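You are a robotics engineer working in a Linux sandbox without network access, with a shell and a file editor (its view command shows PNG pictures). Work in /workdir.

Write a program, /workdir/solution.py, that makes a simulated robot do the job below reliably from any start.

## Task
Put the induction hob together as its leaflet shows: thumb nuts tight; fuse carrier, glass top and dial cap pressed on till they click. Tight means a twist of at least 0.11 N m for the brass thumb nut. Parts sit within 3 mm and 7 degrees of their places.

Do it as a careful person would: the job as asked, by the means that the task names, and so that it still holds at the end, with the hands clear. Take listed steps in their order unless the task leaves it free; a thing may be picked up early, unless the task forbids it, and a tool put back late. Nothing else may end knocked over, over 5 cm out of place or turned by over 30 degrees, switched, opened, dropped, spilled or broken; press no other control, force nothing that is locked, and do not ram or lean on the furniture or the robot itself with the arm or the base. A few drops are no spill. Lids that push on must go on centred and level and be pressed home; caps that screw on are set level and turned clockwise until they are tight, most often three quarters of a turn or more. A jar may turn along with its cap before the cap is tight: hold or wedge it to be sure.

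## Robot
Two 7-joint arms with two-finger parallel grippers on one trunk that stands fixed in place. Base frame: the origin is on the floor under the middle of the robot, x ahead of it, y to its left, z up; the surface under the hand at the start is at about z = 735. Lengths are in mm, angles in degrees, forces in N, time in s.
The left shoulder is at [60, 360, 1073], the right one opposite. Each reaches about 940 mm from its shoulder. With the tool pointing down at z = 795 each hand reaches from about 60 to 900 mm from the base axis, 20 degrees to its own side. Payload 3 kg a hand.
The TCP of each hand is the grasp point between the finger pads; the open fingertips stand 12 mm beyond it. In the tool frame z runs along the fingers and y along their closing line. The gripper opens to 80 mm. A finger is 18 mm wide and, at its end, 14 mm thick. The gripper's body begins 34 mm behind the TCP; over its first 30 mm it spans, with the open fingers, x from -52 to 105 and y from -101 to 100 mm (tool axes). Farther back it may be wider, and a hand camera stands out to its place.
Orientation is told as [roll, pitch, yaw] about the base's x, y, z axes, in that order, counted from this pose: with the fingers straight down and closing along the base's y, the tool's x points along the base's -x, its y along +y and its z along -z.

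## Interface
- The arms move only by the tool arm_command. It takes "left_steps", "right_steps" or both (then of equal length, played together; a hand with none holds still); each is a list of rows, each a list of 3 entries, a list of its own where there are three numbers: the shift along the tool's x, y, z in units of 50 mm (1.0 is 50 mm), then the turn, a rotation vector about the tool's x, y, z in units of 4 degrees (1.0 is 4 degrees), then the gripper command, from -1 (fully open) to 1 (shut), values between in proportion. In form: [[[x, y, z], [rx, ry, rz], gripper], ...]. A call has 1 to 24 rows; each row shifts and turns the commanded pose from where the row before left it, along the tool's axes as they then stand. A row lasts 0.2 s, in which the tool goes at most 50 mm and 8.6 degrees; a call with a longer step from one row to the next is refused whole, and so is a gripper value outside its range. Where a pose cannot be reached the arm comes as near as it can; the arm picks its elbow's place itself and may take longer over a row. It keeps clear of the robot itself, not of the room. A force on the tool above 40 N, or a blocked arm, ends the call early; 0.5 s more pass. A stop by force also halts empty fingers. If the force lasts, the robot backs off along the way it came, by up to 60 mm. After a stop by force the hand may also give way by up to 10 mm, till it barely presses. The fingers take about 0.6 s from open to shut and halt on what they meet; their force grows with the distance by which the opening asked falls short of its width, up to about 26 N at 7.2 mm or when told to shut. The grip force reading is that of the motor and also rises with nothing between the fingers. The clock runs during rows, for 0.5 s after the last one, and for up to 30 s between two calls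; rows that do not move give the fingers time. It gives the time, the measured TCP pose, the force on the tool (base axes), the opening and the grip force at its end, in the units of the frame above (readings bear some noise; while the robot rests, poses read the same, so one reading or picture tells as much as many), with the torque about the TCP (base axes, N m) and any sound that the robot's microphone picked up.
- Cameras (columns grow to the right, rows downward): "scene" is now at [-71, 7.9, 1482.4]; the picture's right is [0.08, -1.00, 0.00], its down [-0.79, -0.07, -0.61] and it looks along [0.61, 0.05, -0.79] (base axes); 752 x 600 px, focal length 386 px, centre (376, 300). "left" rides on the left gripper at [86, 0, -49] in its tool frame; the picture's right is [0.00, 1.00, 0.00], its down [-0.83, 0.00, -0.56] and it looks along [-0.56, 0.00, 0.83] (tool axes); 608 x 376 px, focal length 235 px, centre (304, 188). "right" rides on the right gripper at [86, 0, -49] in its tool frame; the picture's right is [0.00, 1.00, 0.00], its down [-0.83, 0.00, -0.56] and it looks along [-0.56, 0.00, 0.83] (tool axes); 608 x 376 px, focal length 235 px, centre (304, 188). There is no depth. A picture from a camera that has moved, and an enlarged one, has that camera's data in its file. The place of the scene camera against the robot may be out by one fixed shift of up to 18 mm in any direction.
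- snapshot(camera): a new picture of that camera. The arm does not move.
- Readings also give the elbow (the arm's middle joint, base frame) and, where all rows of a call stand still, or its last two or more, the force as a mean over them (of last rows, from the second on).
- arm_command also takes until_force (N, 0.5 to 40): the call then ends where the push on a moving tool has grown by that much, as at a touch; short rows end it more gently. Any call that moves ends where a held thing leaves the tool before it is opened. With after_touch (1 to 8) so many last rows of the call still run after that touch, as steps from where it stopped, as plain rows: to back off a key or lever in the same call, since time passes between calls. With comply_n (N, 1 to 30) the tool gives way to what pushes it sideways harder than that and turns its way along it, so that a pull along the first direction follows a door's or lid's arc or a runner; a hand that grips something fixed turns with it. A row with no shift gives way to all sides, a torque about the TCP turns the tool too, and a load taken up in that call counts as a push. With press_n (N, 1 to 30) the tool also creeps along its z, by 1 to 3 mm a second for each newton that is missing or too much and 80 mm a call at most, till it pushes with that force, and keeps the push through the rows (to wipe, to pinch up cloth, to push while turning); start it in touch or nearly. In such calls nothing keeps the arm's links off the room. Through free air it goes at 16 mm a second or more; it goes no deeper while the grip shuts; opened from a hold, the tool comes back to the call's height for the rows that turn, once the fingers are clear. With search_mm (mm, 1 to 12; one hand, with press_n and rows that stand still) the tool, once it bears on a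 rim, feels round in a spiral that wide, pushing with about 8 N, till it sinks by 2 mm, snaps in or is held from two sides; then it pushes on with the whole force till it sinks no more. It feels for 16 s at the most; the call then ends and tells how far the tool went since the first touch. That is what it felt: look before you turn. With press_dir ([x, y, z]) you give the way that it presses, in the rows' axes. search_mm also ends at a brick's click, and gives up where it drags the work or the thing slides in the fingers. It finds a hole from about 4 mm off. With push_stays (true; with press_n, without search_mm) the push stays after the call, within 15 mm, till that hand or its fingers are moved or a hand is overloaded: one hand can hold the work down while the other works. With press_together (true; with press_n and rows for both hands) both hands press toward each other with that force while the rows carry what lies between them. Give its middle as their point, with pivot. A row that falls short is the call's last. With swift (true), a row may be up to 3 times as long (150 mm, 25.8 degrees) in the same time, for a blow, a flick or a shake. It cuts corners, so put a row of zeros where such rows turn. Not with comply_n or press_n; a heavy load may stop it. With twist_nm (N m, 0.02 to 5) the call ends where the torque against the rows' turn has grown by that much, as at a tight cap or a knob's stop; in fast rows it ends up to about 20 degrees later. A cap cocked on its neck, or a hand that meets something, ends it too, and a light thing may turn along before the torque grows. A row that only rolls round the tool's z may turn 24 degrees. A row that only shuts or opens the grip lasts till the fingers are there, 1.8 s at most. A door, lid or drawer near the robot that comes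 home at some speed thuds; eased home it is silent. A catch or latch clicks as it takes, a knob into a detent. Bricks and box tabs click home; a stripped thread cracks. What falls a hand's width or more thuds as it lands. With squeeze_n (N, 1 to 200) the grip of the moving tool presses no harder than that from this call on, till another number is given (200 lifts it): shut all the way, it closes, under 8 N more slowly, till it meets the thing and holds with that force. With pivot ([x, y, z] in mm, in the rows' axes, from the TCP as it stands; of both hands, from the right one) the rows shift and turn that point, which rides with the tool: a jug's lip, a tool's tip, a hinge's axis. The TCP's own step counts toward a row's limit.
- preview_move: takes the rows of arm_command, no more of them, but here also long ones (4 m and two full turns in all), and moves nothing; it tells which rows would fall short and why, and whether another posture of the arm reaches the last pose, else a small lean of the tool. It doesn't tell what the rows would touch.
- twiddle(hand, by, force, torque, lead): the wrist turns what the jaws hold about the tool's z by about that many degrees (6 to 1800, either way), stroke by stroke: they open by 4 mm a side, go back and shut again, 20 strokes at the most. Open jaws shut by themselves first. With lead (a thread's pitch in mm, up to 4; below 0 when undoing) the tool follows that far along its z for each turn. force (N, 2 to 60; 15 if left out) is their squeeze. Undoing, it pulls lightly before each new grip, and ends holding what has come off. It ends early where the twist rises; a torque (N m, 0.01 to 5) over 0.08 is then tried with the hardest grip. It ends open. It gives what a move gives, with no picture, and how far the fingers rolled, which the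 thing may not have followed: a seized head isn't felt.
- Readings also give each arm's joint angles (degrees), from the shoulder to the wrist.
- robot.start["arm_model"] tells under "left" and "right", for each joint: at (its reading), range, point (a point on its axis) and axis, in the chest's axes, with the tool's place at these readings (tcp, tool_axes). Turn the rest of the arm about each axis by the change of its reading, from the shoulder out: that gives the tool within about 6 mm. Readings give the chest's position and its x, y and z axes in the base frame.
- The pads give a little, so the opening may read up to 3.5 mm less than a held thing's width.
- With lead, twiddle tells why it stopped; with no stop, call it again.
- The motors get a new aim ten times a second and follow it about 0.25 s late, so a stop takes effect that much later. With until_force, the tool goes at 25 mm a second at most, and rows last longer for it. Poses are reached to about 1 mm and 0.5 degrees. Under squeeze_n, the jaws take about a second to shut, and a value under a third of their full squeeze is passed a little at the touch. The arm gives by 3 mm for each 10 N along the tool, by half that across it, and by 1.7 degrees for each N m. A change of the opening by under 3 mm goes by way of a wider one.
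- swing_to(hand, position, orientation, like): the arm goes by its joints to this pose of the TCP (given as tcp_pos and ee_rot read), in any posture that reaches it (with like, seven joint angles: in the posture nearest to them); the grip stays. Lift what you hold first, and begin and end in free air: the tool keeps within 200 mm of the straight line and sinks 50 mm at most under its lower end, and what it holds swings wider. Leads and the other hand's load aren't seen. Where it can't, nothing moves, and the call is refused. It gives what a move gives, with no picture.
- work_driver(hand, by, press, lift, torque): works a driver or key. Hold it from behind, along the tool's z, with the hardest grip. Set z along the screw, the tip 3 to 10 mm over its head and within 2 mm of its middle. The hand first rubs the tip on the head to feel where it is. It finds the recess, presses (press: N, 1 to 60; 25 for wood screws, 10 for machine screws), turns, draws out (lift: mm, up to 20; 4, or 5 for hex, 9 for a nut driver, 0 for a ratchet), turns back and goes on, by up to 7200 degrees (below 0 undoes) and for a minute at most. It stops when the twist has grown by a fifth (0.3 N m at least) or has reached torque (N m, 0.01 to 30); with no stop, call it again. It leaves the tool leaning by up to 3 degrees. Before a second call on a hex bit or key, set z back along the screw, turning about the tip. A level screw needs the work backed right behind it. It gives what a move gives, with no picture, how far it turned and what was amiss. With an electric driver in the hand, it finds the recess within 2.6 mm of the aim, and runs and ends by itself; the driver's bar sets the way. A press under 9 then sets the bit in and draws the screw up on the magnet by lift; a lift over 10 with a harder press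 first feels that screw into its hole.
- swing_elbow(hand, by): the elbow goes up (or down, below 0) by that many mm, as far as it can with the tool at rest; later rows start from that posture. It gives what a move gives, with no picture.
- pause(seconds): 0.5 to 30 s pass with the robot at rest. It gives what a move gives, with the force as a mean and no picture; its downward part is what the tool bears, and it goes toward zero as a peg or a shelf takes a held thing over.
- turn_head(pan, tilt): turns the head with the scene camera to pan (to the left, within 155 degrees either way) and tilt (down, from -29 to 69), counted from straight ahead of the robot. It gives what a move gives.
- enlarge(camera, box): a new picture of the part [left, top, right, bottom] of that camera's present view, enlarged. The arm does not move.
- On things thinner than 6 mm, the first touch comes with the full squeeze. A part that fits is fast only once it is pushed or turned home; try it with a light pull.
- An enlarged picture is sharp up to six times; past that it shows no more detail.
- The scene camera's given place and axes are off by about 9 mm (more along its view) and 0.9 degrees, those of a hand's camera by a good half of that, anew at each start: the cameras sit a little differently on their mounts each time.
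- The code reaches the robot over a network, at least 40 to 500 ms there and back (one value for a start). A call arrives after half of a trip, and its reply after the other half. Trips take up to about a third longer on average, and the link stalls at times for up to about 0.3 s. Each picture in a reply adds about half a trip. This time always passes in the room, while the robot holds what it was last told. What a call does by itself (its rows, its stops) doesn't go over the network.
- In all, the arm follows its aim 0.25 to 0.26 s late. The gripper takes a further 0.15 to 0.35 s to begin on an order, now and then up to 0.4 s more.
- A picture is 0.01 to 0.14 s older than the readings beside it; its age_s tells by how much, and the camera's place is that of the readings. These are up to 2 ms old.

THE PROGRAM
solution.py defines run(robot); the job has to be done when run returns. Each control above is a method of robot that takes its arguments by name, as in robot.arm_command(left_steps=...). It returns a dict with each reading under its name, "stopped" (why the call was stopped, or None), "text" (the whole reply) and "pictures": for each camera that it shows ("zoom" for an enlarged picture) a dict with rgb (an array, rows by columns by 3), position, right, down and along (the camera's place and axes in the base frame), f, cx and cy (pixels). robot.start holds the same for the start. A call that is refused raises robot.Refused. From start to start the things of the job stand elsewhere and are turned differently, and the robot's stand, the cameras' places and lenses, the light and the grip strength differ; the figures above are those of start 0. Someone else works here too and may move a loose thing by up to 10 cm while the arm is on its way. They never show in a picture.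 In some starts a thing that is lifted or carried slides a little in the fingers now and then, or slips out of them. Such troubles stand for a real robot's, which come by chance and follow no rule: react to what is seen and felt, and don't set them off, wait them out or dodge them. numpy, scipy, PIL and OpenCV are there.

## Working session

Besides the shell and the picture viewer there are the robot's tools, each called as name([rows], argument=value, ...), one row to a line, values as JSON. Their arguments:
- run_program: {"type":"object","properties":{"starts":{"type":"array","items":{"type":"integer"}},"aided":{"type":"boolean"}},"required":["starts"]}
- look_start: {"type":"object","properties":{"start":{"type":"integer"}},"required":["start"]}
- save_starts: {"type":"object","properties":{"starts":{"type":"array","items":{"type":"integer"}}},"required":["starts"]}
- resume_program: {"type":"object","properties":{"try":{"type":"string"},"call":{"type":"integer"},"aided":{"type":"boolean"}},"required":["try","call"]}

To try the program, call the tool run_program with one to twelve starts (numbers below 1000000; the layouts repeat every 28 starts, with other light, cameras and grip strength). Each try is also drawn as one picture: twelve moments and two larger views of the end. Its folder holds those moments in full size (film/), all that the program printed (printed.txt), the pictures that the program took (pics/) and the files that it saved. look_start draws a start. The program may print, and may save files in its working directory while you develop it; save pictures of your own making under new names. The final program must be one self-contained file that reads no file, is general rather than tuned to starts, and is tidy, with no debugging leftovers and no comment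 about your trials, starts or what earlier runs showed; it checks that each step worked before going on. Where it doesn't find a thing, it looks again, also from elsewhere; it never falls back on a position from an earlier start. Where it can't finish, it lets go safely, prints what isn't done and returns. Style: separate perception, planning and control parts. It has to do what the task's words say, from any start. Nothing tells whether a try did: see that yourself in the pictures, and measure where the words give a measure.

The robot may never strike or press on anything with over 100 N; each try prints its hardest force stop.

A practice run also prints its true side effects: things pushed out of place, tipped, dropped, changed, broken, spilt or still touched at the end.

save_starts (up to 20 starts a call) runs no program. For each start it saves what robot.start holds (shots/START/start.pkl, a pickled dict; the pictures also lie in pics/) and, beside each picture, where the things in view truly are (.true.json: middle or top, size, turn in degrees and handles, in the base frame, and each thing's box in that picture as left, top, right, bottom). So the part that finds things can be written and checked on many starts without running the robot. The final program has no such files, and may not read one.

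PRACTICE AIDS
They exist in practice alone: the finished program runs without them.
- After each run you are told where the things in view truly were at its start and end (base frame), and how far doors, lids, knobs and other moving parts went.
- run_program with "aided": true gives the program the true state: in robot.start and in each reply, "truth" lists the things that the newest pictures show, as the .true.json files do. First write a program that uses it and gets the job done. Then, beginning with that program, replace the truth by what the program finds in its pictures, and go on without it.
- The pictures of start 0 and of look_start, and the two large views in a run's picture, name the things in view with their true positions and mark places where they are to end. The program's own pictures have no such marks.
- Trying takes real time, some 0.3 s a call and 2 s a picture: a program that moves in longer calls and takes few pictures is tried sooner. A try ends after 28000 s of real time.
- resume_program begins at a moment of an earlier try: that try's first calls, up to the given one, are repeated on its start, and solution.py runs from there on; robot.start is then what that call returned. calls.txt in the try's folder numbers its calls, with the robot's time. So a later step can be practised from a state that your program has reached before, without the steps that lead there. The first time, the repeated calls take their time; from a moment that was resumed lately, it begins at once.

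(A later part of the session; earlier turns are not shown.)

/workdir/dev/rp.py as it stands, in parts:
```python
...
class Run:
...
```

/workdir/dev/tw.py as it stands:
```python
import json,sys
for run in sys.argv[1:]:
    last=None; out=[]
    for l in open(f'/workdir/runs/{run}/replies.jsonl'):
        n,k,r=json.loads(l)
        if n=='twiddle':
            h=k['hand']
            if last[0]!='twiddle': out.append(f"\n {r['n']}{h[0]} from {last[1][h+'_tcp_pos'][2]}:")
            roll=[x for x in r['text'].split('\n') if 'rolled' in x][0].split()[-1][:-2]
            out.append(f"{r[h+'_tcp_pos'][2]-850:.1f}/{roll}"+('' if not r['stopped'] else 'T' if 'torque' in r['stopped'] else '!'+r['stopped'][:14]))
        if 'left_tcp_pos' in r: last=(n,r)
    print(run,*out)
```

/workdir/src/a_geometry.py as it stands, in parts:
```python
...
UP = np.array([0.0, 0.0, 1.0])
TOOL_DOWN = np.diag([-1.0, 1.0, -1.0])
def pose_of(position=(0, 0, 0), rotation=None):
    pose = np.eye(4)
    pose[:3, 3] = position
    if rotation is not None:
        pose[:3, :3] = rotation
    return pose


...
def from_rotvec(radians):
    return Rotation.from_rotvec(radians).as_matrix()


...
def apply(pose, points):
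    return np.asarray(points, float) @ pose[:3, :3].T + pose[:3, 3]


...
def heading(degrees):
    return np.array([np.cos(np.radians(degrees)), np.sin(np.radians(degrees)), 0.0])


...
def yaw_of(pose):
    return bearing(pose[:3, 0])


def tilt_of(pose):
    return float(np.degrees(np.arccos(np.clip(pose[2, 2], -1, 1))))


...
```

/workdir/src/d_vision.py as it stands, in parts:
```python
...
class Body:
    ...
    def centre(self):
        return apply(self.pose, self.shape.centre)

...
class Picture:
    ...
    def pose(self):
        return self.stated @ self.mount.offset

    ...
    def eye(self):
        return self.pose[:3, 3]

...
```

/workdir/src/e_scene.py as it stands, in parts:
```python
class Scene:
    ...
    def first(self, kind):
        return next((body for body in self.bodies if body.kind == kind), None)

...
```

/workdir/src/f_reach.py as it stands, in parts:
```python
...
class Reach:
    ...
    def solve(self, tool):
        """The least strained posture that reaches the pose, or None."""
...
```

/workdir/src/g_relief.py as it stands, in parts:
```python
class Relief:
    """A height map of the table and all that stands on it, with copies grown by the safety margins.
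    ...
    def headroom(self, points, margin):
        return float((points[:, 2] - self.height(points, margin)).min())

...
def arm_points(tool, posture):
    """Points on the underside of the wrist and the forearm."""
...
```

```bash
cd /workdir; cat src/e_find.py | sed -n 60,330p; sed -n 1,238p src/d_vision.py
```

```text
def likeness(colour, tone):
    """From 0 to 1: how well each pixel, less the table's colour, suits the tone."""
    mean, spread = (np.float32(v) for v in TONES[tone])
    off = (colour - mean) / spread
    return 1 / (1 + (np.einsum("ijk,ijk->ij", off, off) / 7) ** 2)


def find_table(pictures, z, within=None):
    """The least rectangle round what the pictures show of the table's colour."""
    points = []
    for picture in pictures:
        area = None if within is None else area_of(picture, within.outline(60))
        colour = table_colour(picture, area)
        if colour is None:
            continue
        mask = (likeness(colours(picture.rgb) - colour, "table") > 0.4) & (True if area is None else area)
        mask = cv2.morphologyEx(mask.astype(np.uint8), cv2.MORPH_OPEN, np.ones((5, 5)))
        _, labels, stats, _ = cv2.connectedComponentsWithStats(mask)
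        pixels = np.argwhere((mask > 0) & (stats[labels, cv2.CC_STAT_AREA] > 700))[::3, ::-1]
        points.append(picture.on_plane(pixels, z)[:, :2])
    centre, size, angle = cv2.minAreaRect(np.vstack(points).astype(np.float32))
    quarter = max(range(4), key=lambda k: heading(angle + 90 * k)[:2] @ centre)
    return Table(flat_pose(*centre, z, angle + 90 * quarter), np.roll(size, quarter) / 2)


def area_of(picture, corners):
    """The pixels that show a flat polygon."""
    mask = np.zeros(picture.rgb.shape[:2], np.uint8)
    rim = np.linspace(corners, np.roll(corners, 1, 0), 30).reshape(-1, 3)
    rim = rim[apply(inverse(picture.pose), rim)[:, 2] > 20]
    if len(rim):
        fill(mask, picture.project(rim).clip(-9e3, 9e3), 1)
    return mask > 0


def fill(image, pixels, value):
    cv2.fillConvexPoly(image, cv2.convexHull((pixels * 8 + 0.5).astype(np.int32)), value, shift=3)


def paint(image, picture, bodies, corner=(0, 0), shrink=1):
    """Draws the tones of the bodies into a picture of labels, the lowest solids first."""
    solids = []
    for body in bodies:
        points = apply(body.pose, body.shape.corners)
        pixels = picture.project(points) / shrink - corner
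        for solid, part in zip(body.shape.solids, body.shape.parts):
            top = solid.pose[:3, 3] + np.sign(body.pose[2, 2]) * (solid.half[2] + 0.1 * solid.flat) * UP
            solids.append((body.pose[2, 3] + top[2] * body.pose[2, 2] if abs(body.pose[2, 2]) > 0.7
                           else points[part, 2].max(), pixels[part], solid.tone))
    for _, pixels, tone in sorted(solids, key=lambda solid: solid[0]):
        fill(image, pixels - 0.5 * unit(pixels - pixels.mean(0)), LABELS[tone])
    return image


class Evidence:
    """What the colours of one picture say, given the table and the bodies that are already known."""

    def __init__(self, picture, table, known=()):
        self.picture = picture
        self.hidden = cv2.dilate(paint(np.zeros(picture.rgb.shape[:2], np.uint8), picture, picture.screens),
                                 np.ones((7, 7))) > 0
        self.on_table = area_of(picture, table.outline(-3)) & ~self.hidden
        bare = self.on_table & (paint(np.zeros(self.hidden.shape, np.uint8), picture, known) == 0)
        colour = table_colour(picture, bare)
        if colour is not None and (bare.mean() > 0.1 or picture.mount.table is None):
            picture.mount.table = colour
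        self.colour = colours(picture.rgb) - (picture.mount.table if picture.mount.table is not None else (0, 0, 5))
        plain = cv2.morphologyEx(np.uint8((likeness(self.colour, "table") > 0.6) & self.on_table), cv2.MORPH_OPEN, np.ones((5, 5)))
        border = self.on_table & ~area_of(picture, table.outline(-25))
        if plain.any():
            fill(plain, np.argwhere(plain)[:, ::-1], 1)
        self.on_table &= ~border | (plain > 0)
        self.explain(known)

    def explain(self, known):
        labels = paint(np.zeros(self.hidden.shape, np.uint8), self.picture, known)
        explained = np.where(self.on_table | (labels > 0), 0, 0.6).astype(np.float32)
        for tone, label in LABELS.items():
            near = cv2.dilate((labels == label).astype(np.uint8), np.ones((3, 3))) > 0
            if near.any():
                explained = np.maximum(explained, near * likeness(self.colour, tone if tone in TONES else "dark"))
        self.odd, self.layers = np.where(self.hidden, 0, 1 - explained), {}

    def layer(self, tone, shrink=1):
        """For each pixel: how much better a thing of this tone would explain it; for no tone, how odd it is."""
        if (tone, shrink) not in self.layers:
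            if shrink > 1:
                layer = cv2.blur(self.layer(tone), (shrink, shrink))[::shrink, ::shrink].copy()
            elif tone is None:
                layer = self.odd
            else:
                like = likeness(self.colour, tone)
                layer = np.where(self.hidden, 0, like * self.odd - (1 - like) * (1 - 0.8 * self.odd))
            self.layers[tone, shrink] = layer
        return self.layers[tone, shrink]

    def size(self, shape, point):
        """About how many pixels a shape spans at a point."""
        depth = max(apply(inverse(self.picture.pose), point)[2], 20)
        return np.sqrt(np.prod((shape.high - shape.low)[:2])) * self.picture.focal / depth

    def match(self, bodies, reach):
        """Slides each silhouette by up to a share of its radius: its best score, at most 1, and the body there."""
        shape, middle = bodies[0].shape, self.picture.project(bodies[0].centre)
        size = self.size(shape, bodies[0].centre)
        shrink = int(np.ceil(size / 30))
        reach = int(reach * shape.radius / np.sqrt(np.prod((shape.high - shape.low)[:2])) * size / shrink) + 1
        hulls = self.picture.project(np.vstack([apply(body.pose, shape.hull) for body in bodies]))
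        side = fft.next_fast_len(int(2 * (min(np.abs(hulls - middle).max() / shrink, 80) + reach + 4)), real=True)
        corner = np.round(middle / shrink - side / 2)
        window = np.float32([[1, 0, -corner[0]], [0, 1, -corner[1]]])
        spectra = fft.rfft2([cv2.warpAffine(self.layer(tone, shrink), window, (side, side), flags=cv2.INTER_NEAREST)
                             for tone in [None, *shape.tones]])
        found = []
        for body in bodies:
            labels = paint(np.zeros((side, side), np.uint8), self.picture, [body], corner, shrink)
            inside = np.sign(labels)
            ring = cv2.dilate(inside, np.ones((7, 7))) - cv2.dilate(inside, np.ones((3, 3)))
            weights = np.float32([ring * (-0.5 * inside.sum() / max(ring.sum(), 1)), *(labels == LABELS[t] for t in shape.tones)])
            scores = fft.irfft2((spectra * fft.rfft2(weights).conj()).sum(0), (side, side)) / max(inside.sum(), 1)
            _, score, _, at = cv2.minMaxLoc(np.roll(scores, (reach, reach), (0, 1))[:2 * reach + 1, :2 * reach + 1])
            moved = self.picture.on_plane(middle + shrink * np.subtract(at, reach), body.centre[2])
            found.append((score, Body(body.kind, shifted(body.pose, moved - self.picture.on_plane(middle, body.centre[2])))))
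        return found

    def spots(self, shape, z):
        """Points at the height z near which the colours suit the shape, each with its promise."""
        size = self.size(shape, self.picture.on_plane(np.array(self.hidden.shape[::-1]) / 2, z))
        shrink = int(np.ceil(size / 16))
        suits = np.max([self.layer(tone, shrink) for tone in shape.tones], axis=0).clip(0)
        suits = cv2.GaussianBlur(suits, (0, 0), size / shrink / 3) - 0.6 * cv2.GaussianBlur(suits, (0, 0), size / shrink)
        suits *= cv2.dilate(np.uint8(self.on_table), np.ones((9, 9)))[::shrink, ::shrink]
        peaks = np.argwhere((suits > 0.1) & (suits == cv2.dilate(suits, np.ones((11, 11)))))
        return [(suits[row, column], self.picture.on_plane((shrink * column, shrink * row), z)) for row, column in peaks]

    def clarity(self, points, known):
        """How well the picture shows the points: unhidden, large, and from above."""
        way = self.picture.eye - points.mean(0)
        sharp = min(3.0, self.picture.focal / np.linalg.norm(way))
        return self.picture.shows(points, known).mean() ** 2 * unit(way)[2] ** 2 * sharp ** 0.5


def resting(kind, attitude, spot, yaw):
    """The pose of a thing that lies in the given attitude with its middle over the spot."""
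    shape, rotation = SHAPES[kind], turn("z", yaw) @ attitude
    middle = rotation @ shape.centre
    return pose_of(spot - np.array([middle[0], middle[1], (shape.hull @ rotation[2]).min()]), rotation)


def guesses(kind, evidences, known, floor, attitudes):
    """Scored bodies whose silhouettes suit the pictures; floor gives the height on which a thing lies at a point."""
    shape, spots, found = SHAPES[kind], [], []
    for evidence in evidences:
        for promise, spot in evidence.spots(shape, floor(None) + shape.centre[2]):
            spot = evidence.picture.on_plane(evidence.picture.project(spot), floor(spot) + shape.centre[2])
            round_it = spot + [0.7 * shape.radius * heading(angle) + shape.centre[2] * UP for angle in range(0, 360, 45)]
            spots.append((promise * evidence.clarity(round_it, known), evidence, spot - shape.centre[2] * UP))
    taken = []
    for promise, evidence, spot in sorted(spots, key=lambda item: -item[0]):
        repeats = sum(np.linalg.norm(spot - other) < shape.radius for other in taken)
        if repeats > 1 or len(taken) > 1200 / max(shape.radius, 70) or promise < 0.02:
            continue
        taken.append(spot)
        tried = evidence.match([Body(kind, resting(kind, attitude, spot, yaw))
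                                for attitude in attitudes for yaw in yaws(kind, attitude)], 0.9)
        best = max(score for score, _ in tried)
        found += [item for item in tried if item[0] > max(0.12, best - 0.1)]
    return found


def yaws(kind, attitude):
    period = SYMMETRY.get(kind, 360) if abs(attitude[2, 2]) > 0.99 else 360
    shape = SHAPES[kind]
    slender = np.divide(*np.sort((shape.high - shape.low)[:2]))
    return spaced(0, period, np.clip(min(600 / shape.radius, 36 * slender), 5.5, 20))


def distinct(scored, most):
    """The best of the scored bodies, without near repeats."""
    kept = []
    for _, body in sorted(scored, key=lambda item: -item[0]):
        if len(kept) < most and not any(alike(body, other, 0.4 * body.shape.radius, 25) for other in kept):
            kept.append(body)
    return kept


def alike(one, other, near, turned):
    if np.linalg.norm(one.centre - other.centre) > near or one.pose[:3, 2] @ other.pose[:3, 2] < 0.97:
        return False
    period = SYMMETRY.get(one.kind, 360)
    return period == 0 or abs(wrap(yaw_of(inverse(one.pose) @ other.pose), period)) < turned


def merit(body, evidences, known):
    """Fits a guessed body to the pictures that show it best, and rates it from 0 to 1."""
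    points = body.cloud[::len(body.shape.cloud) // 40]
    ranked = sorted(((evidence.clarity(points, known), k) for k, evidence in enumerate(evidences)), reverse=True)
    chosen = [evidences[k] for value, k in ranked[:2] if value >= 0.5 * ranked[0][0]]
    span = np.clip(body.shape.radius / 10, 3, 16)
    borne = fit({body: LYING}, [e.picture for e in chosen], known, np.geomspace(span, 1, 3 + int(span / 6)))[body].borne
    return max(0.0, np.mean([evidence.match([body], 0)[0][0] for evidence in chosen])) ** 0.5 * borne


def overlap(one, other):
    """The share of one body that lies in the other."""
    if np.linalg.norm(one.centre - other.centre) > one.shape.radius + other.shape.radius:
        return 0.0
    return float((other.shape.gap(apply(inverse(other.pose) @ one.pose, one.shape.skin[::3])) < 1.0).mean())


def recognise(wanted, evidences, known, floor, attitudes=attitudes, least=0.3):
    """Finds as many of the wanted kinds as the pictures show, the surest first: {body: merit}."""
    for evidence in evidences:
        evidence.explain(known)
    rated = []
    for kind in set(wanted):
        scored = guesses(kind, evidences, known, floor, attitudes(kind))
        rated += [(merit(body, evidences, known), body) for body in distinct(scored, 3 + 2 * wanted.count(kind))]
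        for evidence in evidences:
            evidence.layers.clear()
    found = {}
    for rating, body in sorted(rated, key=lambda item: -item[0] * item[1].shape.radius ** 0.15):
        free = all(max(overlap(body, other), overlap(other, body)) < 0.2 for other in found)
        if rating > least and free and [b.kind for b in found].count(body.kind) < wanted.count(body.kind):
            found[body] = rating
    return found


def find_leaflet(evidences, table):
    """Places the leaflet so that all views see print on it, and some view sees past its rim."""
    sheet, foot = (solid.pose for solid in SHAPES["leaflet"].solids)

    def probes(out):
        rim = [apply(sheet, [(x, 0, -149 - out) for x in spaced(-210, 210, 50)])]
        for side in (210 + out, -210 - out):
            rim += [apply(sheet, [(side, 0, z) for z in (-130, -90, -40, 30)]), apply(foot, [(side, y, 0) for y in (-60, 0, 60)])]
        return np.maximum(np.vstack(rim), (-np.inf, -np.inf, 0))

    def solidity(points):
        value = np.full(points.shape[:-1], 2.0, np.float32)
        for evidence in evidences:
            layer = np.where(evidence.hidden, 2, evidence.layer("print"))
            value = np.minimum(value, sample(layer, evidence.picture.project(points), 2))
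        return np.where(value > 1, 0, value)

    spots, angles = table.grid(24, 80), np.arange(0, 360, 7.5)
    for margin in (22, 10, 5):
        scores = [solidity(spots[:, None] + probes(-margin) @ turn("z", yaw).T).mean(1)
                  - 0.5 * solidity(spots[:, None] + probes(margin) @ turn("z", yaw).T).mean(1) for yaw in angles]
        row, column = np.unravel_index(np.argmax(scores), np.shape(scores))
        spot, yaw, steps = spots[column], angles[row], np.linspace(-1.2, 1.2, 9) * margin
        spots, angles = spot + [(x, y, 0) for x in steps for y in steps], yaw + steps / 3
    return Body("leaflet", flat_pose(*spot, yaw)) if np.max(scores) > 0.5 else None


def odd_spots(evidences, table, known, step=3):
    """Places over the table where every view shows something that the known bodies do not explain."""
    xs, ys = (np.arange(8 - half, half - 8, step) for half in table.half)
    points = apply(table.pose, np.stack(np.meshgrid(ys, (5.0, 12.0, 20.0), xs), -1)[..., [2, 0, 1]])
    least = np.full(points.shape[:3], 2.0, np.float32)
    for evidence in evidences:
        evidence.explain(known)
        covered = evidence.hidden | (paint(np.zeros(evidence.hidden.shape, np.uint8), evidence.picture, known) > 0)
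        layer = np.where(covered, 2, evidence.layer(None))
        least = np.minimum(least, [sample(layer, pixels, 2) for pixels in evidence.picture.project(points)])
    mask = cv2.morphologyEx(np.uint8(((least > 0.7) & (least <= 1)).any(0)), cv2.MORPH_OPEN, np.ones((2, 2)))
    _, labels, stats, _ = cv2.connectedComponentsWithStats(mask)
    areas = stats[1:, cv2.CC_STAT_AREA] * step ** 2
    return [points[0][labels == k + 1].mean(0) for k in np.argsort(-areas) if areas[k] > 130]

# ======================================================================================
# Perception: pictures, and the fitting of shapes to their edges
# ======================================================================================

@dataclass(eq=False)
class Body:
    """A thing at a pose."""
    kind: str
    pose: np.ndarray
    shape: Shape = None

    def __post_init__(self):
        self.shape = self.shape or SHAPES[self.kind]

    @property
    def centre(self):
        return apply(self.pose, self.shape.centre)

    @property
    def cloud(self):
        return apply(self.pose, self.shape.cloud)

    def hides(self, points, eye):
        back = inverse(self.pose)
        way, start = eye - points, self.centre - points
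        share = np.clip((start * way).sum(1) / (way * way).sum(1), 0, 1)
        near = np.linalg.norm(start - share[:, None] * way, axis=1) < self.shape.radius
        hidden = np.zeros(len(points), bool)
        if near.any():
            hidden[near] = self.shape.hides(apply(back, points[near]), apply(back, eye))
        return hidden


@dataclass(eq=False)
class Mount:
    """How a camera really sits, against the place that its pictures state, and the table's colour as it sees it."""
    offset: np.ndarray = field(default_factory=lambda: np.eye(4))
    table: np.ndarray = None


class Picture:
    def __init__(self, data, mount, screens=()):
        """Screens are bodies that move with the camera and hide things from it: the fingers."""
        self.rgb = np.ascontiguousarray(data["rgb"])
        axes = Rotation.from_matrix(np.array([data["right"], data["down"], data["along"]]).T).as_matrix()
        self.stated = pose_of(data["position"], axes)
        self.focal, self.middle = data["f"], np.array([data["cx"], data["cy"]]) - 0.5
        self.mount, self.screens = mount, list(screens)
        self._slopes = None

    @property
    def pose(self):
        return self.stated @ self.mount.offset

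    @property
    def eye(self):
        return self.pose[:3, 3]

    def project(self, points):
        local = apply(inverse(self.pose), points)
        return self.middle + self.focal * local[..., :2] / np.maximum(local[..., 2:], 1.0)

    def on_plane(self, pixels, z):
        flat = (np.asarray(pixels, float) - self.middle) / self.focal
        rays = np.concatenate([flat, np.ones_like(flat[..., :1])], -1) @ self.pose[:3, :3].T
        return self.eye + rays * ((z - self.eye[2]) / np.minimum(rays[..., 2:], -1e-3))

    def holds(self, pixels, margin=2):
        size = np.array(self.rgb.shape[1::-1])
        return np.all((pixels > margin) & (pixels < size - 1 - margin), axis=-1)

    def shows(self, points, others=()):
        seen = self.holds(self.project(points))
        for body in itertools.chain(self.screens, others):
            seen[seen] = ~body.hides(points[seen], self.eye)
        return seen

    @property
    def slopes(self):
        """Colour gradients along columns and rows, with the shadows lifted."""
        if self._slopes is None:
            smooth = cv2.GaussianBlur(np.sqrt(self.rgb.astype(np.float32) + 12) * 16, (0, 0), 0.8)
            self._slopes = [cv2.Scharr(smooth, cv2.CV_32F, dx, 1 - dx, scale=1 / 32) for dx in (1, 0)]
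        return self._slopes


def sample(image, pixels, fill=0):
    pixels = pixels.astype(np.float32)
    return cv2.remap(image, pixels[..., 0], pixels[..., 1], cv2.INTER_LINEAR, borderValue=fill)


class EdgeMatch:
    """The visible edge points of a body in one picture, each with the picture's edges across it."""

    def __init__(self, body, picture, others, reach):
        self.body, self.picture = body, picture
        local, tangent, weight, owner = body.shape.outline(apply(inverse(body.pose), picture.eye))
        points = apply(body.pose, local)
        pixels = picture.project(points)
        along = picture.project(apply(body.pose, local + 0.1 * tangent)) - pixels
        self.whole = weight.sum()
        depth = apply(inverse(picture.pose), points)[:, 2]
        scale = np.maximum(depth, 1.0) / picture.focal
        slant = np.linalg.norm(along, axis=1) * scale / 0.1
        seen = picture.shows(points, [b for b in others if b is not body]) & (slant > 0.25)
        self.local, self.pixels, self.scale, self.owner = local[seen], pixels[seen], scale[seen], owner[seen]
        self.weight = weight[seen] * np.minimum(slant[seen], 1.0)
        self.tangent = unit(along[seen])
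        self.normal = self.tangent[:, ::-1] * (1, -1)
        self.offsets, self.strength = self._find(reach) if seen.any() else (np.zeros((0, 1)), np.zeros((0, 1)))

    def _find(self, reach):
        span = int(np.ceil(reach / np.median(self.scale))) + 3
        steps = np.arange(-span, span + 1.0)
        grid = self.pixels[:, None] + steps[:, None] * self.normal[:, None]
        gx, gy = (sum(sample(image, grid + t * self.tangent[:, None]) for t in (-1.5, 0, 1.5)) / 3
                  for image in self.picture.slopes)
        across, along = (np.sqrt(((gx * way[:, :1, None] + gy * way[:, 1:, None]) ** 2).mean(2))
                         for way in (self.normal, self.tangent))
        before, here, after = across[:, :-2], across[:, 1:-1], across[:, 2:]
        peak = (here >= before) & (here > after) & (here > 0.9) & (along[:, 1:-1] < 0.55 * here)
        fine = 0.5 * (before - after) / np.minimum(before - 2 * here + after, -1e-6)
        return steps[1:-1] + np.where(peak, fine, 0), np.where(peak, here / (here + 4.0), 0)

    def misses(self, reach):
        """For each point: how far the likeliest edge is off (mm), and how much that counts."""
        moved = ((self.picture.project(apply(self.body.pose, self.local)) - self.pixels) * self.normal).sum(1)
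        miss = (self.offsets - moved[:, None]) * self.scale[:, None]
        width = np.maximum(0.6 * reach, 0.9 * self.scale)[:, None]
        liking = self.strength * np.exp(-0.5 * (miss / width) ** 2)
        rows, best = np.arange(len(miss)), liking.argmax(1)
        return miss[rows, best], liking[rows, best]

    def jacobians(self):
        """Change of the misses with a small shift and turn of the body, and of the camera."""
        camera = self.picture.pose
        world = apply(self.body.pose, self.local)
        seen = apply(inverse(camera), world)
        by_seen = np.c_[self.normal, -(self.normal * seen[:, :2]).sum(1) / seen[:, 2]]
        by_world = by_seen @ camera[:3, :3].T
        return (np.c_[by_world, np.cross(world - self.body.pose[:3, 3], by_world)],
                -np.c_[by_seen, np.cross(seen, by_seen)])


@dataclass
class Belief:
    """What is known of a pose before the fit: its spread (mm, degrees) along and about given axes."""
    spread: tuple
    axes: np.ndarray = field(default_factory=lambda: np.eye(3))

    @property
    def root(self):
        spread = np.array(self.spread, float) * np.repeat([1, np.pi / 180], 3)
        return np.kron(np.eye(2), self.axes.T) / spread[:, None]


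LYING = Belief((20, 20, 0.05, 0.03, 0.03, 20))
LOOSE = Belief((20, 20, 3, 3, 3, 20))
FIXED = Belief((0.01,) * 6)
MOUNTED = Belief((5, 5, 8, 0.6, 0.6, 0.6))


@dataclass
class Support:
    """How much of a body's outline is in view, and the share of that which the pictures bear out."""
    seen: float
    borne: float


def fit(beliefs, pictures, others=(), reaches=(2.0, 1.0, 0.5, 0.35), mounts=(), mounted=MOUNTED):
    """Moves the bodies (and the given camera mounts) till their edges lie on those of the pictures."""
    bodies = list(beliefs)
    slot = {item: slice(6 * k, 6 * k + 6) for k, item in enumerate([*bodies, *mounts])}
    first = {body: body.pose for body in bodies}
    others = [*bodies, *(b for b in others if b not in beliefs)]
    for reach in reaches:
        matches = [EdgeMatch(b, p, others, 1.5 * reach) for b in bodies for p in pictures]
        for _ in range(4):
            normal, pull = np.zeros((6 * len(slot),) * 2), np.zeros(6 * len(slot))
            for match in matches:
                miss, liking = match.misses(reach)
                rows = np.zeros((len(miss), len(pull)))
                rows[:, slot[match.body]], by_camera = match.jacobians()
                if match.picture.mount in slot:
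                    rows[:, slot[match.picture.mount]] = by_camera
                weight = liking * match.weight / (0.3 ** 2 + match.scale ** 2)
                normal += rows.T @ (rows * weight[:, None])
                pull += rows.T @ (weight * miss)
            for item, at in slot.items():
                now, then, root = ((item.pose, first[item], beliefs[item].root) if item in beliefs
                                   else (item.offset, np.eye(4), mounted.root))
                strayed = np.r_[now[:3, 3] - then[:3, 3], to_rotvec(now[:3, :3] @ then[:3, :3].T)]
                normal[at, at] += root.T @ root
                pull[at] -= root.T @ root @ strayed
                if item in beliefs and SYMMETRY.get(item.kind) == 0:
                    normal[at, at][3:, 3:] += 1e8 * np.outer(now[:3, 2], now[:3, 2])
            step = np.linalg.solve(normal, pull)
            for item, at in slot.items():
                shift, rotation = step[at][:3], from_rotvec(step[at][3:])
                if item in beliefs:
                    item.pose = pose_of(item.pose[:3, 3] + shift, rotation @ item.pose[:3, :3])
                else:
                    item.offset = item.offset @ pose_of(shift, rotation)
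    return {body: support([m for m in matches if m.body is body]) for body in bodies}


def support(matches):
    borne = sum((m.weight * (m.misses(0.7)[1] > 0.14)).sum() for m in matches)
    seen = sum(m.weight.sum() for m in matches)
    return Support(seen / max(sum(m.whole for m in matches), 1e-6), borne / max(seen, 1e-6))


def calibrate_on_fingers(picture):
    """A first estimate of a hand camera's mount, from where it sees the hand's own fingers."""
    fingers, picture.screens = picture.screens, []
    tried = []
    for start in itertools.product((-4, 4), (-4, 4), (-11, 0, 11)):
        picture.mount.offset = pose_of(start)
        result = fit({fingers[0]: FIXED}, [picture], reaches=(5, 2.5, 1), mounts=[picture.mount],
                     mounted=Belief((5, 5, 8, 0.02, 0.02, 0.1)))
        tried.append((result[fingers[0]].borne, picture.mount.offset))
    picture.mount.offset, picture.screens = max(tried, key=lambda item: item[0])[1], fingers


def calibrate_on_glass(glass, base, pictures, others, mounts):
    """Fits the mounts together with the glass and the base, beginning with the ring, which can't be mistaken.

    Their heights stay as stated unless the pictures clearly say otherwise.
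    """
    ring, stated = Body("ring", glass.pose), [glass.pose[2, 3], base.pose[2, 3]]
    fit({ring: Belief((20, 20, 0.02, 0.01, 0.01, 0.01))}, pictures, [], (24, 12, 6, 3), mounts)
    glass.pose = ring.pose
    fit(dict.fromkeys((glass, base), Belief((20, 20, 3, 0.1, 0.1, 5))), pictures, others, (8, 4, 2, 0.8), mounts)
    if abs(glass.pose[2, 3] - stated[0]) < 3:
        for body, z in zip((glass, base), stated):
            body.pose = flat_pose(*body.pose[:2, 3], z, yaw_of(body.pose))
        fit(dict.fromkeys((glass, base), Belief((5, 5, 0.005, 0.01, 0.01, 2))), pictures, others, (2, 1, 0.8), mounts)
```

```bash
cd /workdir; grep -h -B3 -A1 "leant on" runs/023_start*/log.txt | cut -c1-330 | head -30; grep -l "leant on" runs/0*/log.txt; echo; for s in runs/023_start*; do python3 - $s <<'E'
import sys,json,re
seen={}
for l in open(sys.argv[1]+'/replies.jsonl'):
    n,k,r=json.loads(l)
    if n=='twiddle' and r['stopped']: print(re.sub(r'[-0-9.]+','N',r['stopped'])[:200])
E
done | sort | uniq -c
```

```text
[550 957s]   held inlet 0.77/0.82 d -0.9 -0.3 -0.3 -0.2 -1.7 -0.3 w 21.9
[550 957s] set_down inlet 632.6 -181.3 751.7 60.0 -90.0 0.0
[554 965s]   held inlet 0.91 d -1.1 -0.3 -0.0 -0.2 -1.0 0.0 w 21.9
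[555 967s]   . arm_c r z 778.1 F [-0.1, -0.8, -0.1] w 21.9  the right forearm leant on something, up to 7 N
[556 968s]   . arm_c r z 777.9 F [-0.5, 0.5, -0.9] w 21.9  the right forearm leant on something, up to 30 N
[557 970s]   . arm_c r z 777.4 F [-0.6, -0.2, -0.4] w 21.9 stopped in row 1 (right hand): the arm was blocked (forearm on something outside); the commanded pose is now the measured one the right forearm leant on something, up to 43 N hardest press of base, trunk or arm so far: 42 N stops so far: 1
[557 970s] TROUBLE the right hand was stopped on its way @ set_upright:2321 set_down:2400 descend:2009 move:1981
[558 972s]   . arm_c r z 827.2 F [0.4, 0.3, -0.8] w 21.9  the right forearm leant on something, up to 6 N hardest press of base, trunk or arm so far: 42 N stops so far: 1
[558 972s] set_down inlet 632.6 -181.3 751.7 60.0 -90.0 0.0
[559 978s]   . arm_c r z 789.6 F [0.1, 0.7, -0.5] w 21.9  hardest press of base, trunk or arm so far: 42 N stops so far: 1
[561 978s]   held inlet 0.92 d -0.3 -0.0 -0.1 -0.0 -0.2 0.1 w 21.9
[562 980s]   . arm_c r z 778.7 F [0.6, 0.1, -0.1] w 21.9  the right forearm leant on something, up to 5 N hardest press of base, trunk or arm so far: 42 N stops so far: 1
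[563 981s]   . arm_c r z 778.1 F [-0.4, 0.4, 1.5] w 21.9 stopped in row 1 (right hand): the arm was blocked (forearm on something outside); the commanded pose is now the measured one the right forearm leant on something, up to 33 N hardest press of base, trunk or arm so far: 42 N stops so far: 2
[563 981s] TROUBLE the right hand was stopped on its way @ fetch:2292 put_aside:2311 set_down:2400 descend:2009 move:1981
--
[564 983s] set_down inlet 632.6 -181.3 751.7 60.0 -90.0 0.0
[565 990s]   . arm_c r z 788.4 F [-0.2, -0.7, -0.5] w 21.9  hardest press of base, trunk or arm so far: 42 N stops so far: 2
[567 990s]   held inlet 0.92 d -0.2 0.0 0.0 -0.0 -0.2 -0.0 w 21.9
[568 992s]   . arm_c r z 778.3 F [-0.1, -0.1, -0.3] w 21.9  the right forearm leant on something, up to 7 N hardest press of base, trunk or arm so far: 42 N stops so far: 2
[569 993s]   . arm_c r z 777.7 F [-0.1, -0.1, 0.1] w 21.9  the right forearm leant on something, up to 33 N hardest press of base, trunk or arm so far: 42 N stops so far: 2
[570 994s]   . arm_c r z 777.2 F [0.5, -0.3, -0.2] w 21.9 stopped in row 1 (right hand): the arm was blocked (forearm on something outside); the commanded pose is now the measured one the right forearm leant on something, up to 44 N hardest press of base, trunk or arm so far: 43 N stops so far: 3
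[570 994s] TROUBLE the right hand was stopped on its way @ empty_hands:2718 put_aside:2311 set_down:2400 descend:2009 move:1981
runs/023_start5/log.txt

      2 it turns too hard, or the strokes slip, at about N N m
      6 the grip shut on nothing
      1 the jaws are shut, and hold nothing
     24 the twist at the wrist rose to the torque asked for
```

```bash
cd /workdir; cat dev/rp.py dev/dims.py; cat src/a_geometry.py | grep -n "^def \|^[A-Z_]* =" ; cat lg.sh v.sh
```

```text
exec(open('/workdir/dev/core.py').read())
def records(run):
    files=sorted(glob.glob(f'/workdir/runs/{run}/pics/*.png'),key=lambda f:int(os.path.basename(f).split('_')[0])); first=[f for f in files if os.path.basename(f).startswith('000_')]; files=[f for f in files if f not in first]; out=[]
    for line in open(f'/workdir/runs/{run}/replies.jsonl'):
        try: name,k,r=json.loads(line)
        except Exception: break
        for c,p in r['pictures'].items():
            if name=='start': p['file']=f'/workdir/runs/{run}/pics/000_{c}.png'
            elif files: p['file']=files.pop(0)
        out.append((name,k,r))
    return out
def withrgb(p): return dict(p,rgb=cv2.imread(p['file'])[...,::-1].copy())
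class Run:
    def __init__(self,run,state='s_survey.json'):
        self.R=records(run); self.start=self.R[0][2]; self.mounts={c:Mount() for c in('left','right','scene')}; self.shots=[]; rd=self.start; f=f'/workdir/runs/{run}/{state}'
        for n,(name,k,r) in enumerate(self.R):
            n=r.get('n',n)
            if 'left_tcp_pos' in r: rd=r
            if name in('snapshot','enlarge') and 'file' in list(r['pictures'].values())[0]: self.shots.append((n,name,k['camera'],list(r['pictures'].values())[0],rd))
        if os.path.exists(f):
            self.state=d=json.load(open(f)); self.scene=sc=Scene(Table(*map(np.array,d['table']))); sc.bodies=[Body(k,np.array(p)) for k,p,_ in d['bodies']]
            sc.parents={b:sc.bodies[r[2]] for b,r in zip(sc.bodies,d['bodies']) if r[2] is not None}
            for c,h in zip(('left','right'),d['hands']): self.mounts[c].offset=np.array(h[0])
            self.truth=d['truth']
        self.reaches=[Reach(s,self.start['arm_model'][s],self.start['chest position']) for s in('left','right')] if 'arm_model' in self.start else None
    def pic(self,n):
        _,name,c,p,rd=next(s for s in self.shots if s[0]==n); q=Picture(withrgb(p),self.mounts[c]); q.n=n; q.cam=c
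        if c!='scene': q.screens=[Body('hand',q.stated@inverse(CAMERA_IN_TOOL),hand_shape(round(rd[c+'_gripper_width'])))]
        return q
    def snaps(self): return [s[0] for s in self.shots if s[1]=='snapshot']
    def zooms(self): return [s[0] for s in self.shots if s[1]=='enlarge']
    def true(self,kind): return [t for t in self.truth if NAMES.get(t['name'])==kind]
def draw(pic,bodies,others=None):
    im=gam(pic.rgb[...,::-1],.7).copy()
    for b in bodies:
        m=EdgeMatch(b,pic,bodies if others is None else others,1.0)
        if len(m.pixels):
            for q,o in zip(m.pixels,m.misses(.7)[1]>.14): cv2.circle(im,(int(q[0]*16),int(q[1]*16)),9,(255,255,0) if o else (255,0,255),-1,cv2.LINE_AA,4)
    cv2.putText(im,str(getattr(pic,'n','')),(4,16),0,.55,(0,255,255),1); return im
from core import *
def dimfit(body,pics,others=(),reaches=(2,1.2,.7,.4,.35),prior=2.0,verbose=True,pose=True,skip=()):
    """free all solids' dims"""
    S=body.shape.solids; step=body.shape.step
    tot=np.zeros((len(S),7))
    for reach in reaches:
        if pose: fit({body:LYING},pics,others,reaches=(reach,))
        ms=[EdgeMatch(body,p,others,1.5*reach) for p in pics]; info=np.zeros((len(S),7))
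        for i,s in enumerate(S):
            if i in skip: continue
            J=[];R=[];W=[]
            for m in ms:
                k=m.owner==i
                if not k.any(): continue
                miss,lik=m.misses(reach); g=(m.jacobians()[0][:,:3]@body.pose[:3,:3]@s.pose[:3,:3])[k]
                l=(m.local[k]-s.pose[:3,3])@s.pose[:3,:3]; t=np.clip(l/np.maximum(s.half,1e-6),-1,1)
                j=np.zeros((k.sum(),7))
                for a in range(3): j[:,2*a]=g[:,a]*(1-t[:,a])/2; j[:,2*a+1]=g[:,a]*(1+t[:,a])/2
                if s.round: j[:,0]=g[:,0]; j[:,1]=g[:,1]; j[:,2]=(g[:,:2]*unit(l[:,:2])).sum(1); j[:,3]=0
                if s.flat: j[:,4]=g[:,2]; j[:,5]=0
                J.append(j);R.append(miss[k]);W.append((lik*m.weight)[k]/.3**2)
            if not J: continue
            J=np.vstack(J);R=np.concatenate(R);W=np.concatenate(W); H=J.T@(J*W[:,None])+np.eye(7)/prior**2*4
            d=np.linalg.solve(H,J.T@(W*R)-tot[i]/prior**2*4); tot[i]+=d; info[i]=np.sqrt(np.diag(np.linalg.inv(H)))
            if s.flat: d[5]=d[4]
            c=np.array([d[0]+d[1],d[2]+d[3],d[4]+d[5]])/2; h=np.array([d[1]-d[0],d[3]-d[2],d[5]-d[4]])/2
            if s.round: c[:2]=d[:2]; h[:2]=d[2]
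            s.pose=s.pose@pose_of(c); s.half=np.maximum(s.half+h,0 if s.flat else .2)
            if s.flat: s.half[2]=0
        if reach!=reaches[-1]:
            sh=body.shape; keep=sh.gap
        body.shape=Reshape(body.shape,S)
    if verbose:
        for i,s in enumerate(S):
            c=s.pose[:3,:3].T@s.pose[:3,3]; h=s.half
            v=[c[0],c[1],h[0],None,c[2]-h[2],c[2]+h[2]] if s.round else [c[0]-h[0],c[0]+h[0],c[1]-h[1],c[1]+h[1],c[2]-h[2],c[2]+h[2]]
            if s.flat: v[5]=None
            print(f"{i}{'o' if s.round else 'b'}",' '.join(('%.1f'%a if info[i,j]<.3 and info[i,j]>0 else '?') for j,a in enumerate(v) if a is not None),end=' | ')
        print()
import copy
def Reshape(old,S):
    """move samples with their solids, keep topology"""
    new=copy.copy(old)
    if not hasattr(old,'bary'): raise SystemExit('prep first')
    e=old.edge.copy()
    for i,s in enumerate(S):
        k=old.owner==i; e[k]=apply(s.pose,old.bary[k]*s.half)
    new.edge=e
    new.bulk=[Solid(s.pose,np.maximum(s.half-.9,.05),s.tone,s.round) for s in S if not s.flat]
    return new
def prep(body):
    sh=copy.deepcopy(body.shape); sh.bary=np.zeros_like(sh.edge)
    for i,s in enumerate(sh.solids):
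        k=sh.owner==i; sh.bary[k]=apply(inverse(s.pose),sh.edge[k])/np.maximum(s.half,1e-9)*(s.half>0)
    body.shape=sh
22:UP = np.array([0.0, 0.0, 1.0])
23:TOOL_DOWN = np.diag([-1.0, 1.0, -1.0])
26:def pose_of(position=(0, 0, 0), rotation=None):
34:def turn(axis, degrees):
42:def flat_pose(x, y, z, yaw=0.0):
46:def from_rotvec(radians):
50:def to_rotvec(rotation):
54:def inverse(pose):
58:def squared(pose):
64:def apply(pose, points):
68:def shifted(pose, shift):
72:def raised(pose, height):
76:def unit(vectors):
81:def heading(degrees):
85:def bearing(vector):
89:def yaw_of(pose):
93:def tilt_of(pose):
97:def wrap(degrees, period=360.0):
101:def distance(a, b):
105:def angle_between(a, b):
109:def blend(a, b, share):
114:def spaced(low, high, step):
#!/bin/sh
# usage: lg.sh RUN [from-call [to-call]] : only the lines of a log that tell of something unusual
grep -E "missing \[|END|upright|TROUBLE|GIVE|lower -> False|lower -> True.*xy \[ *-?[2-9]|FIT-FAIL|find_again|^[^(]*press |Error|cpu|File|thud|crack${X:+|$X}" /workdir/runs/$1/log.txt | awk -v a=${2:-0} -v b=${3:-99999} '{n=substr($1,2)+0; if(n>=a&&n<=b||$1!~/^\[/)print}' | sed -E 's/ vs truth / T/; s/ tilt 0$//; s/ [0-9]+s\]/]/; s/(<module>|run):[0-9]+ //g; s/([a-z]):[0-9]+/\1/g' | cut -c1-${W:-125}
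#!/bin/sh
# usage: v.sh RUN from to : compact view of a log's stretch
awk -v a=$2 -v b=$3 '{n=substr($1,2)+0} n>=a && n<=b' runs/$1/log.txt | sed -E "s/stops so far[^N]*N//; s/ [0-9]+s\]/]/; s/\('press_dir'[^)]*\)//; s/\('([a-z_]+)', ([^)]*)\)/\1=\2/g; s/  \. arm_c/./; s/ vs truth / T/; s/ tilt 0$//; s/ +/ /g; s/([a-z]):[0-9]+/\1/g" | grep -vE "${N:-zzzz}" | cut -c1-${W:-140}
```

```bash
cd /workdir; cat > tmp/a.py <<'E'
exec(open('/workdir/dev/rp.py').read())
import glob
print([os.path.basename(f) for f in glob.glob('runs/023_start5/s_*')])
R=Run('023_start5','s_06gril.json'); sc=R.scene
rel=Relief(sc.table,[b for b in sc.bodies if b.kind!='inlet'])
for name,k,r in R.R:
    if r.get('n') in (555,557):
        tool=pose_of(r['right_tcp_pos'],Rotation.from_euler('xyz',r['right_ee_rot'],degrees=True).as_matrix()@TOOL_DOWN)
        p=R.reaches[1].solve(tool); print(180-tilt_of(tool),r['right_joint angles'],p.joints.round(),r['right_elbow'],p.elbow.round(),p.wrist.round())
        P=arm_points(tool,p).reshape(-1,25,3)
        print([round(rel.headroom(q,14)) for q in P],[ (q[-1]+62*UP).round() for q in P[:4]])
print([(b.kind,b.centre.round()) for b in sc.bodies if b.kind in('base','glass','leaflet','rack')], sc.table.pose[:3,3], sc.table.half)
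E
python3 tmp/a.py; python3 dev/tw.py 023_start0 | head -30; sed -n 1,109p src/f_reach.py
```

```text
['s_04fuse.json', 's_03main.json', 's_01roto.json', 's_base.json', 's_00guid.json', 's_06gril.json', 's_02brac.json', 's_05sink.json', 's_survey.json', 's_clear.json']
62.50004542802415 [42.9, 76.3, -29.0, 52.0, -6.7, 107.5, -38.4] [ 30.  73.  -3.  50. -28. 111. -29.] [327.7, -164.6, 1075.0] [ 345. -202. 1085.] [669. -32. 942.]
[50, 67, 104, 88, 117, 128, 260, 196] [array([699., -67., 847.]), array([724., -23., 874.]), array([669., -32., 942.]), array([604., -66., 970.])]
62.01855667851176 [42.9, 76.4, -29.1, 51.9, -6.8, 106.8, -37.7] [ 30.  73.  -3.  51. -28. 111. -29.] [324.8, -169.8, 1080.2] [ 345. -202. 1086.] [669. -31. 942.]
[50, 67, 103, 89, 117, 128, 260, 196] [array([700., -65., 848.]), array([724., -21., 875.]), array([669., -31., 942.]), array([604., -65., 971.])]
[('glass', array([512.,  58., 779.])), ('base', array([505.,  57., 820.])), ('leaflet', array([1081.,   52.,  867.])), ('rack', array([633., -61., 740.]))] [794.02 126.22 735.05] [442.61 379.54]
023_start0 
 699r from 856.6: 5.0/900 4.0/900 3.3/900 5.5/790 6.6/720 8.0/720 7.5/491T 7.8/120 
 721l from 857.0: 6.8/900 8.6/900 8.7/900 8.1/900 8.1/900 8.5/900 5.0/393!the grip shut  
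 739l from 857.6: 8.0/900 8.2/820 7.6/95T 7.8/72T 
 773l from 857.5: 5.4/900 4.3/900 5.0/770 6.8/900 8.2/900 7.7/900 8.4/730 7.5/220T 
 794l from 857.6: 8.0/900 8.3/900 8.3/900 8.4/900 8.6/900 8.4/900 7.7/730 7.8/674!it turns too h 
 815l from 856.3: 7.9/900 8.2/900 8.0/900 8.2/900 8.0/900 8.3/900 8.3/900 8.6/900 
 852r from 856.1: 4.8/900 2.8/900 3.1/486T 3.2/120 4.3/114T 4.4/120 5.1/750 5.3/720 
 874r from 857.3: 7.3/900 8.7/900 5.8/539!the grip shut  
 890r from 857.6: 7.9/900 7.6/900 8.4/900 7.4/641T 7.7/120 8.7/900 7.5/282T 8.1/120

# ======================================================================================
# Planning: what the arms reach and what the hands would touch
# ======================================================================================

CAMERA_IN_TOOL = pose_of((86, 0, -49), turn("y", -34.2) @ turn("z", 90))


@dataclass
class Posture:
    """An arm's joint angles for one pose of its tool, and how far they are from being strained."""
    joints: np.ndarray
    elbow: np.ndarray
    wrist: np.ndarray
    slack: float
    strain: float


class Reach:
    """Inverse kinematics of one arm, for postures with the elbow up."""
    UPPER, FORE, OFFSET, WRIST_SIDE, WRIST_BACK = 316.0, 384.0, 82.5, 88.0, 207.0

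    def __init__(self, side, model, chest):
        self.sign = 1 if side == "right" else -1
        self.shoulder = np.add(chest, model["point"][0])
        self.limits = np.array(model["range"], float)
        self.barred = []  # poses that the arm has turned out not to reach

    def span(self, point):
        return float(np.linalg.norm((np.asarray(point) - self.shoulder)[:2]))

    def polar(self, tool, joints):
        """A pose as span, bearing, height, lean and twist: the terms in which the arm moves smoothly."""
        outward = bearing(tool[:3, 3] - self.shoulder)
        lean = lean_of(tool)
        about = outward - self.sign * joints[6]
        twist = about + wrap(yaw_of(lean.T @ tool[:3, :3] @ TOOL_DOWN) - about)
        tip = turn("z", -outward) @ to_rotvec(lean)
        return np.array([self.span(tool[:3, 3]), outward, tool[2, 3], tip[0], tip[1], twist])

    def from_polar(self, polar):
        span, outward, z, *tip, twist = polar
        lean = from_rotvec(turn("z", outward) @ [*tip, 0])
        return pose_of((*(self.shoulder + span * heading(outward))[:2], z), lean @ turn("z", twist) @ TOOL_DOWN)

    def arc(self, start, start_joints, goal, goal_joints, level=False):
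        """Poses round the shoulder, turning the way that the last joint allows; if level, a load does not tip."""
        a, b = self.polar(start, start_joints), self.polar(goal, goal_joints)
        count = int(max(distance(start, goal) / 42, (abs(b[5] - a[5]) + np.degrees(np.linalg.norm((b - a)[3:5]))) / 8))
        shares = np.linspace(0, 1, count + 2)[1:]
        poses = [self.from_polar(a + share * (b - a)) for share in shares]
        if level:
            twist = b[5] - a[5] + wrap(yaw_of(goal[:3, :3] @ start[:3, :3].T) - b[5] + a[5])
            poses = [pose_of(pose[:3, 3], turn("z", share * twist) @ start[:3, :3]) for pose, share in zip(poses, shares)]
        return poses

    def solve(self, tool):
        """The least strained posture that reaches the pose, or None."""
        def dot(a, b):
            return (a * b).sum(-1)

        def swept(a, b, axis):
            return np.degrees(np.arctan2(dot(np.cross(a, b), axis), dot(a, b)))

        x, y, z = tool[:3, :3].T
        outward = tool[:3, 3] - self.shoulder
        roll = np.degrees(np.arctan2(outward @ y, -outward @ x)) + np.tile(np.arange(-120, 121, 6.0), 2)
        side = -np.outer(np.cos(np.radians(roll)), x) + np.outer(np.sin(np.radians(roll)), y)
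        wrist = tool[:3, 3] - self.WRIST_BACK * z - self.WRIST_SIDE * side
        length = np.linalg.norm(self.shoulder - wrist, axis=1)
        home = (self.shoulder - wrist) / length[:, None]
        upper, fore = np.hypot(self.UPPER, self.OFFSET), np.hypot(self.FORE, self.OFFSET)
        kink_upper, kink_fore = np.arctan2(self.OFFSET, self.UPPER), np.arctan2(self.OFFSET, self.FORE)
        at_wrist = np.arccos(np.clip((length ** 2 + fore ** 2 - upper ** 2) / (2 * length * fore), -1, 1))
        at_elbow = np.arccos(np.clip((upper ** 2 + fore ** 2 - length ** 2) / (2 * upper * fore), -1, 1))
        share = np.cos(at_wrist + kink_fore) / np.maximum(np.hypot(dot(home, side), home @ z), 1e-6)
        branch = np.repeat([1, -1], len(roll) // 2)
        bend = np.arctan2(-home @ z, -dot(home, side)) + branch * np.arccos(np.clip(share, -1, 1))
        back = -np.cos(bend)[:, None] * side - np.sin(bend)[:, None] * z
        hinge = unit(np.cross(home, back))
        elbow = wrist + fore * (np.cos(at_wrist)[:, None] * home + np.sin(at_wrist)[:, None] * np.cross(hinge, home))
        chord = unit(elbow - self.shoulder)
        arm = np.cos(kink_upper) * chord - np.sin(kink_upper) * np.cross(hinge, chord)
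        ahead = np.where(dot(arm[:, :2], -home[:, :2]) >= 0, 1.0, -1.0)
        pan = np.arctan2(ahead * arm[:, 1], ahead * arm[:, 0])
        pitch_axis = np.stack([-np.sin(pan), np.cos(pan), 0 * pan], 1)
        joints = np.stack([
            self.sign * np.degrees(pan), ahead * np.degrees(np.arccos(arm[:, 2])),
            self.sign * swept(pitch_axis, hinge, arm), np.degrees(np.pi - at_elbow + kink_upper + kink_fore),
            self.sign * swept(hinge, np.cross(side, z), -back), wrap(90 - np.degrees(bend) - 70) + 70,
            wrap(self.sign * roll - self.limits[6].mean()) + self.limits[6].mean()], 1)
        slack = np.minimum(joints - self.limits[:, 0], self.limits[:, 1] - joints).min(1)
        slack = np.minimum(slack, upper + fore - length)
        lifted = unit(elbow - wrist - dot(elbow - wrist, home)[:, None] * home)[:, 2]
        level = np.linalg.norm(home[:, :2], axis=1)
        swivel = np.degrees(np.arccos(np.clip(lifted / np.maximum(level, 0.3), -1, 1)))
        good = (np.abs(share) <= 1) & (slack > 0) & (swivel < 55) & (np.abs(joints[:, 4]) < 100)
        if not good.any():
            return None
        strain = np.where(good, swivel / 60 + np.abs(joints[:, 4]) / 200 + 3 * np.exp(-slack / 8), np.inf)
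        best = strain.argmin()
        return Posture(joints[best], elbow[best], wrist[best], float(slack[best]), float(strain[best]))


def lean_of(tool):
    """The least rotation that takes a tool pointing straight down to this tool's direction."""
    axis = np.cross(-UP, tool[:3, 2])
    return from_rotvec(unit(axis) * np.arctan2(np.linalg.norm(axis), -tool[2, 2]))
```

```bash
cd /workdir; cat > tmp/a.py <<'E'
exec(open('/workdir/dev/rp.py').read())
R=Run('023_start5','s_06gril.json'); sc=R.scene
rel=Relief(sc.table,[b for b in sc.bodies if b.kind!='inlet'])
m=R.start['arm_model']['right']
def fk(q):
    T=np.eye(4); out=[]
    for p,a,q0,qq in zip(m['point'],m['axis'],m['at'],q):
        out.append((apply(T,p)+R.start['chest position'],T[:3,:3]@a))
        T=T@pose_of(p)@pose_of(rotation=from_rotvec(np.radians(qq-q0)*np.array(a)))@pose_of(-np.array(p))
    return out
ball = np.array([heading(a) * np.cos(dip) - np.sin(dip) * UP for a in range(0, 360, 30) for dip in (0, 0.8)] + [-UP])
for name,k,r in R.R:
    if r.get('n') in (555,):
        J=fk(r['right_joint angles']); w,a=J[5]; print(w.round(),a.round(2))
        for s in (-100,-75,-50,0,50,75,100): print(s,(w+s*a).round(),round(rel.headroom(w+s*a+62*ball,1)),round(rel.headroom(w+s*a+62*ball,14)))
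b=sc.first('base'); print(yaw_of(b.pose),apply(b.pose,[(146,108,44),(146,-108,44),(-146,108,44),(-146,-108,44)]).round())
E
python3 tmp/a.py
```

```text
[660. -23. 935.] [-0.54  0.64 -0.55]
-100 [714. -87. 990.] 193 175
-75 [701. -71. 977.] 179 179
-50 [687. -55. 963.] 166 156
0 [660. -23. 935.] 98 96
50 [633.   9. 908.] 48 26
75 [620.  25. 894.] -6 -6
100 [607.  40. 880.] 3 -2
-134.41072049691115 [[ 480. -123.  838.]
 [ 325.   29.  838.]
 [ 684.   86.  837.]
 [ 530.  237.  837.]]
```

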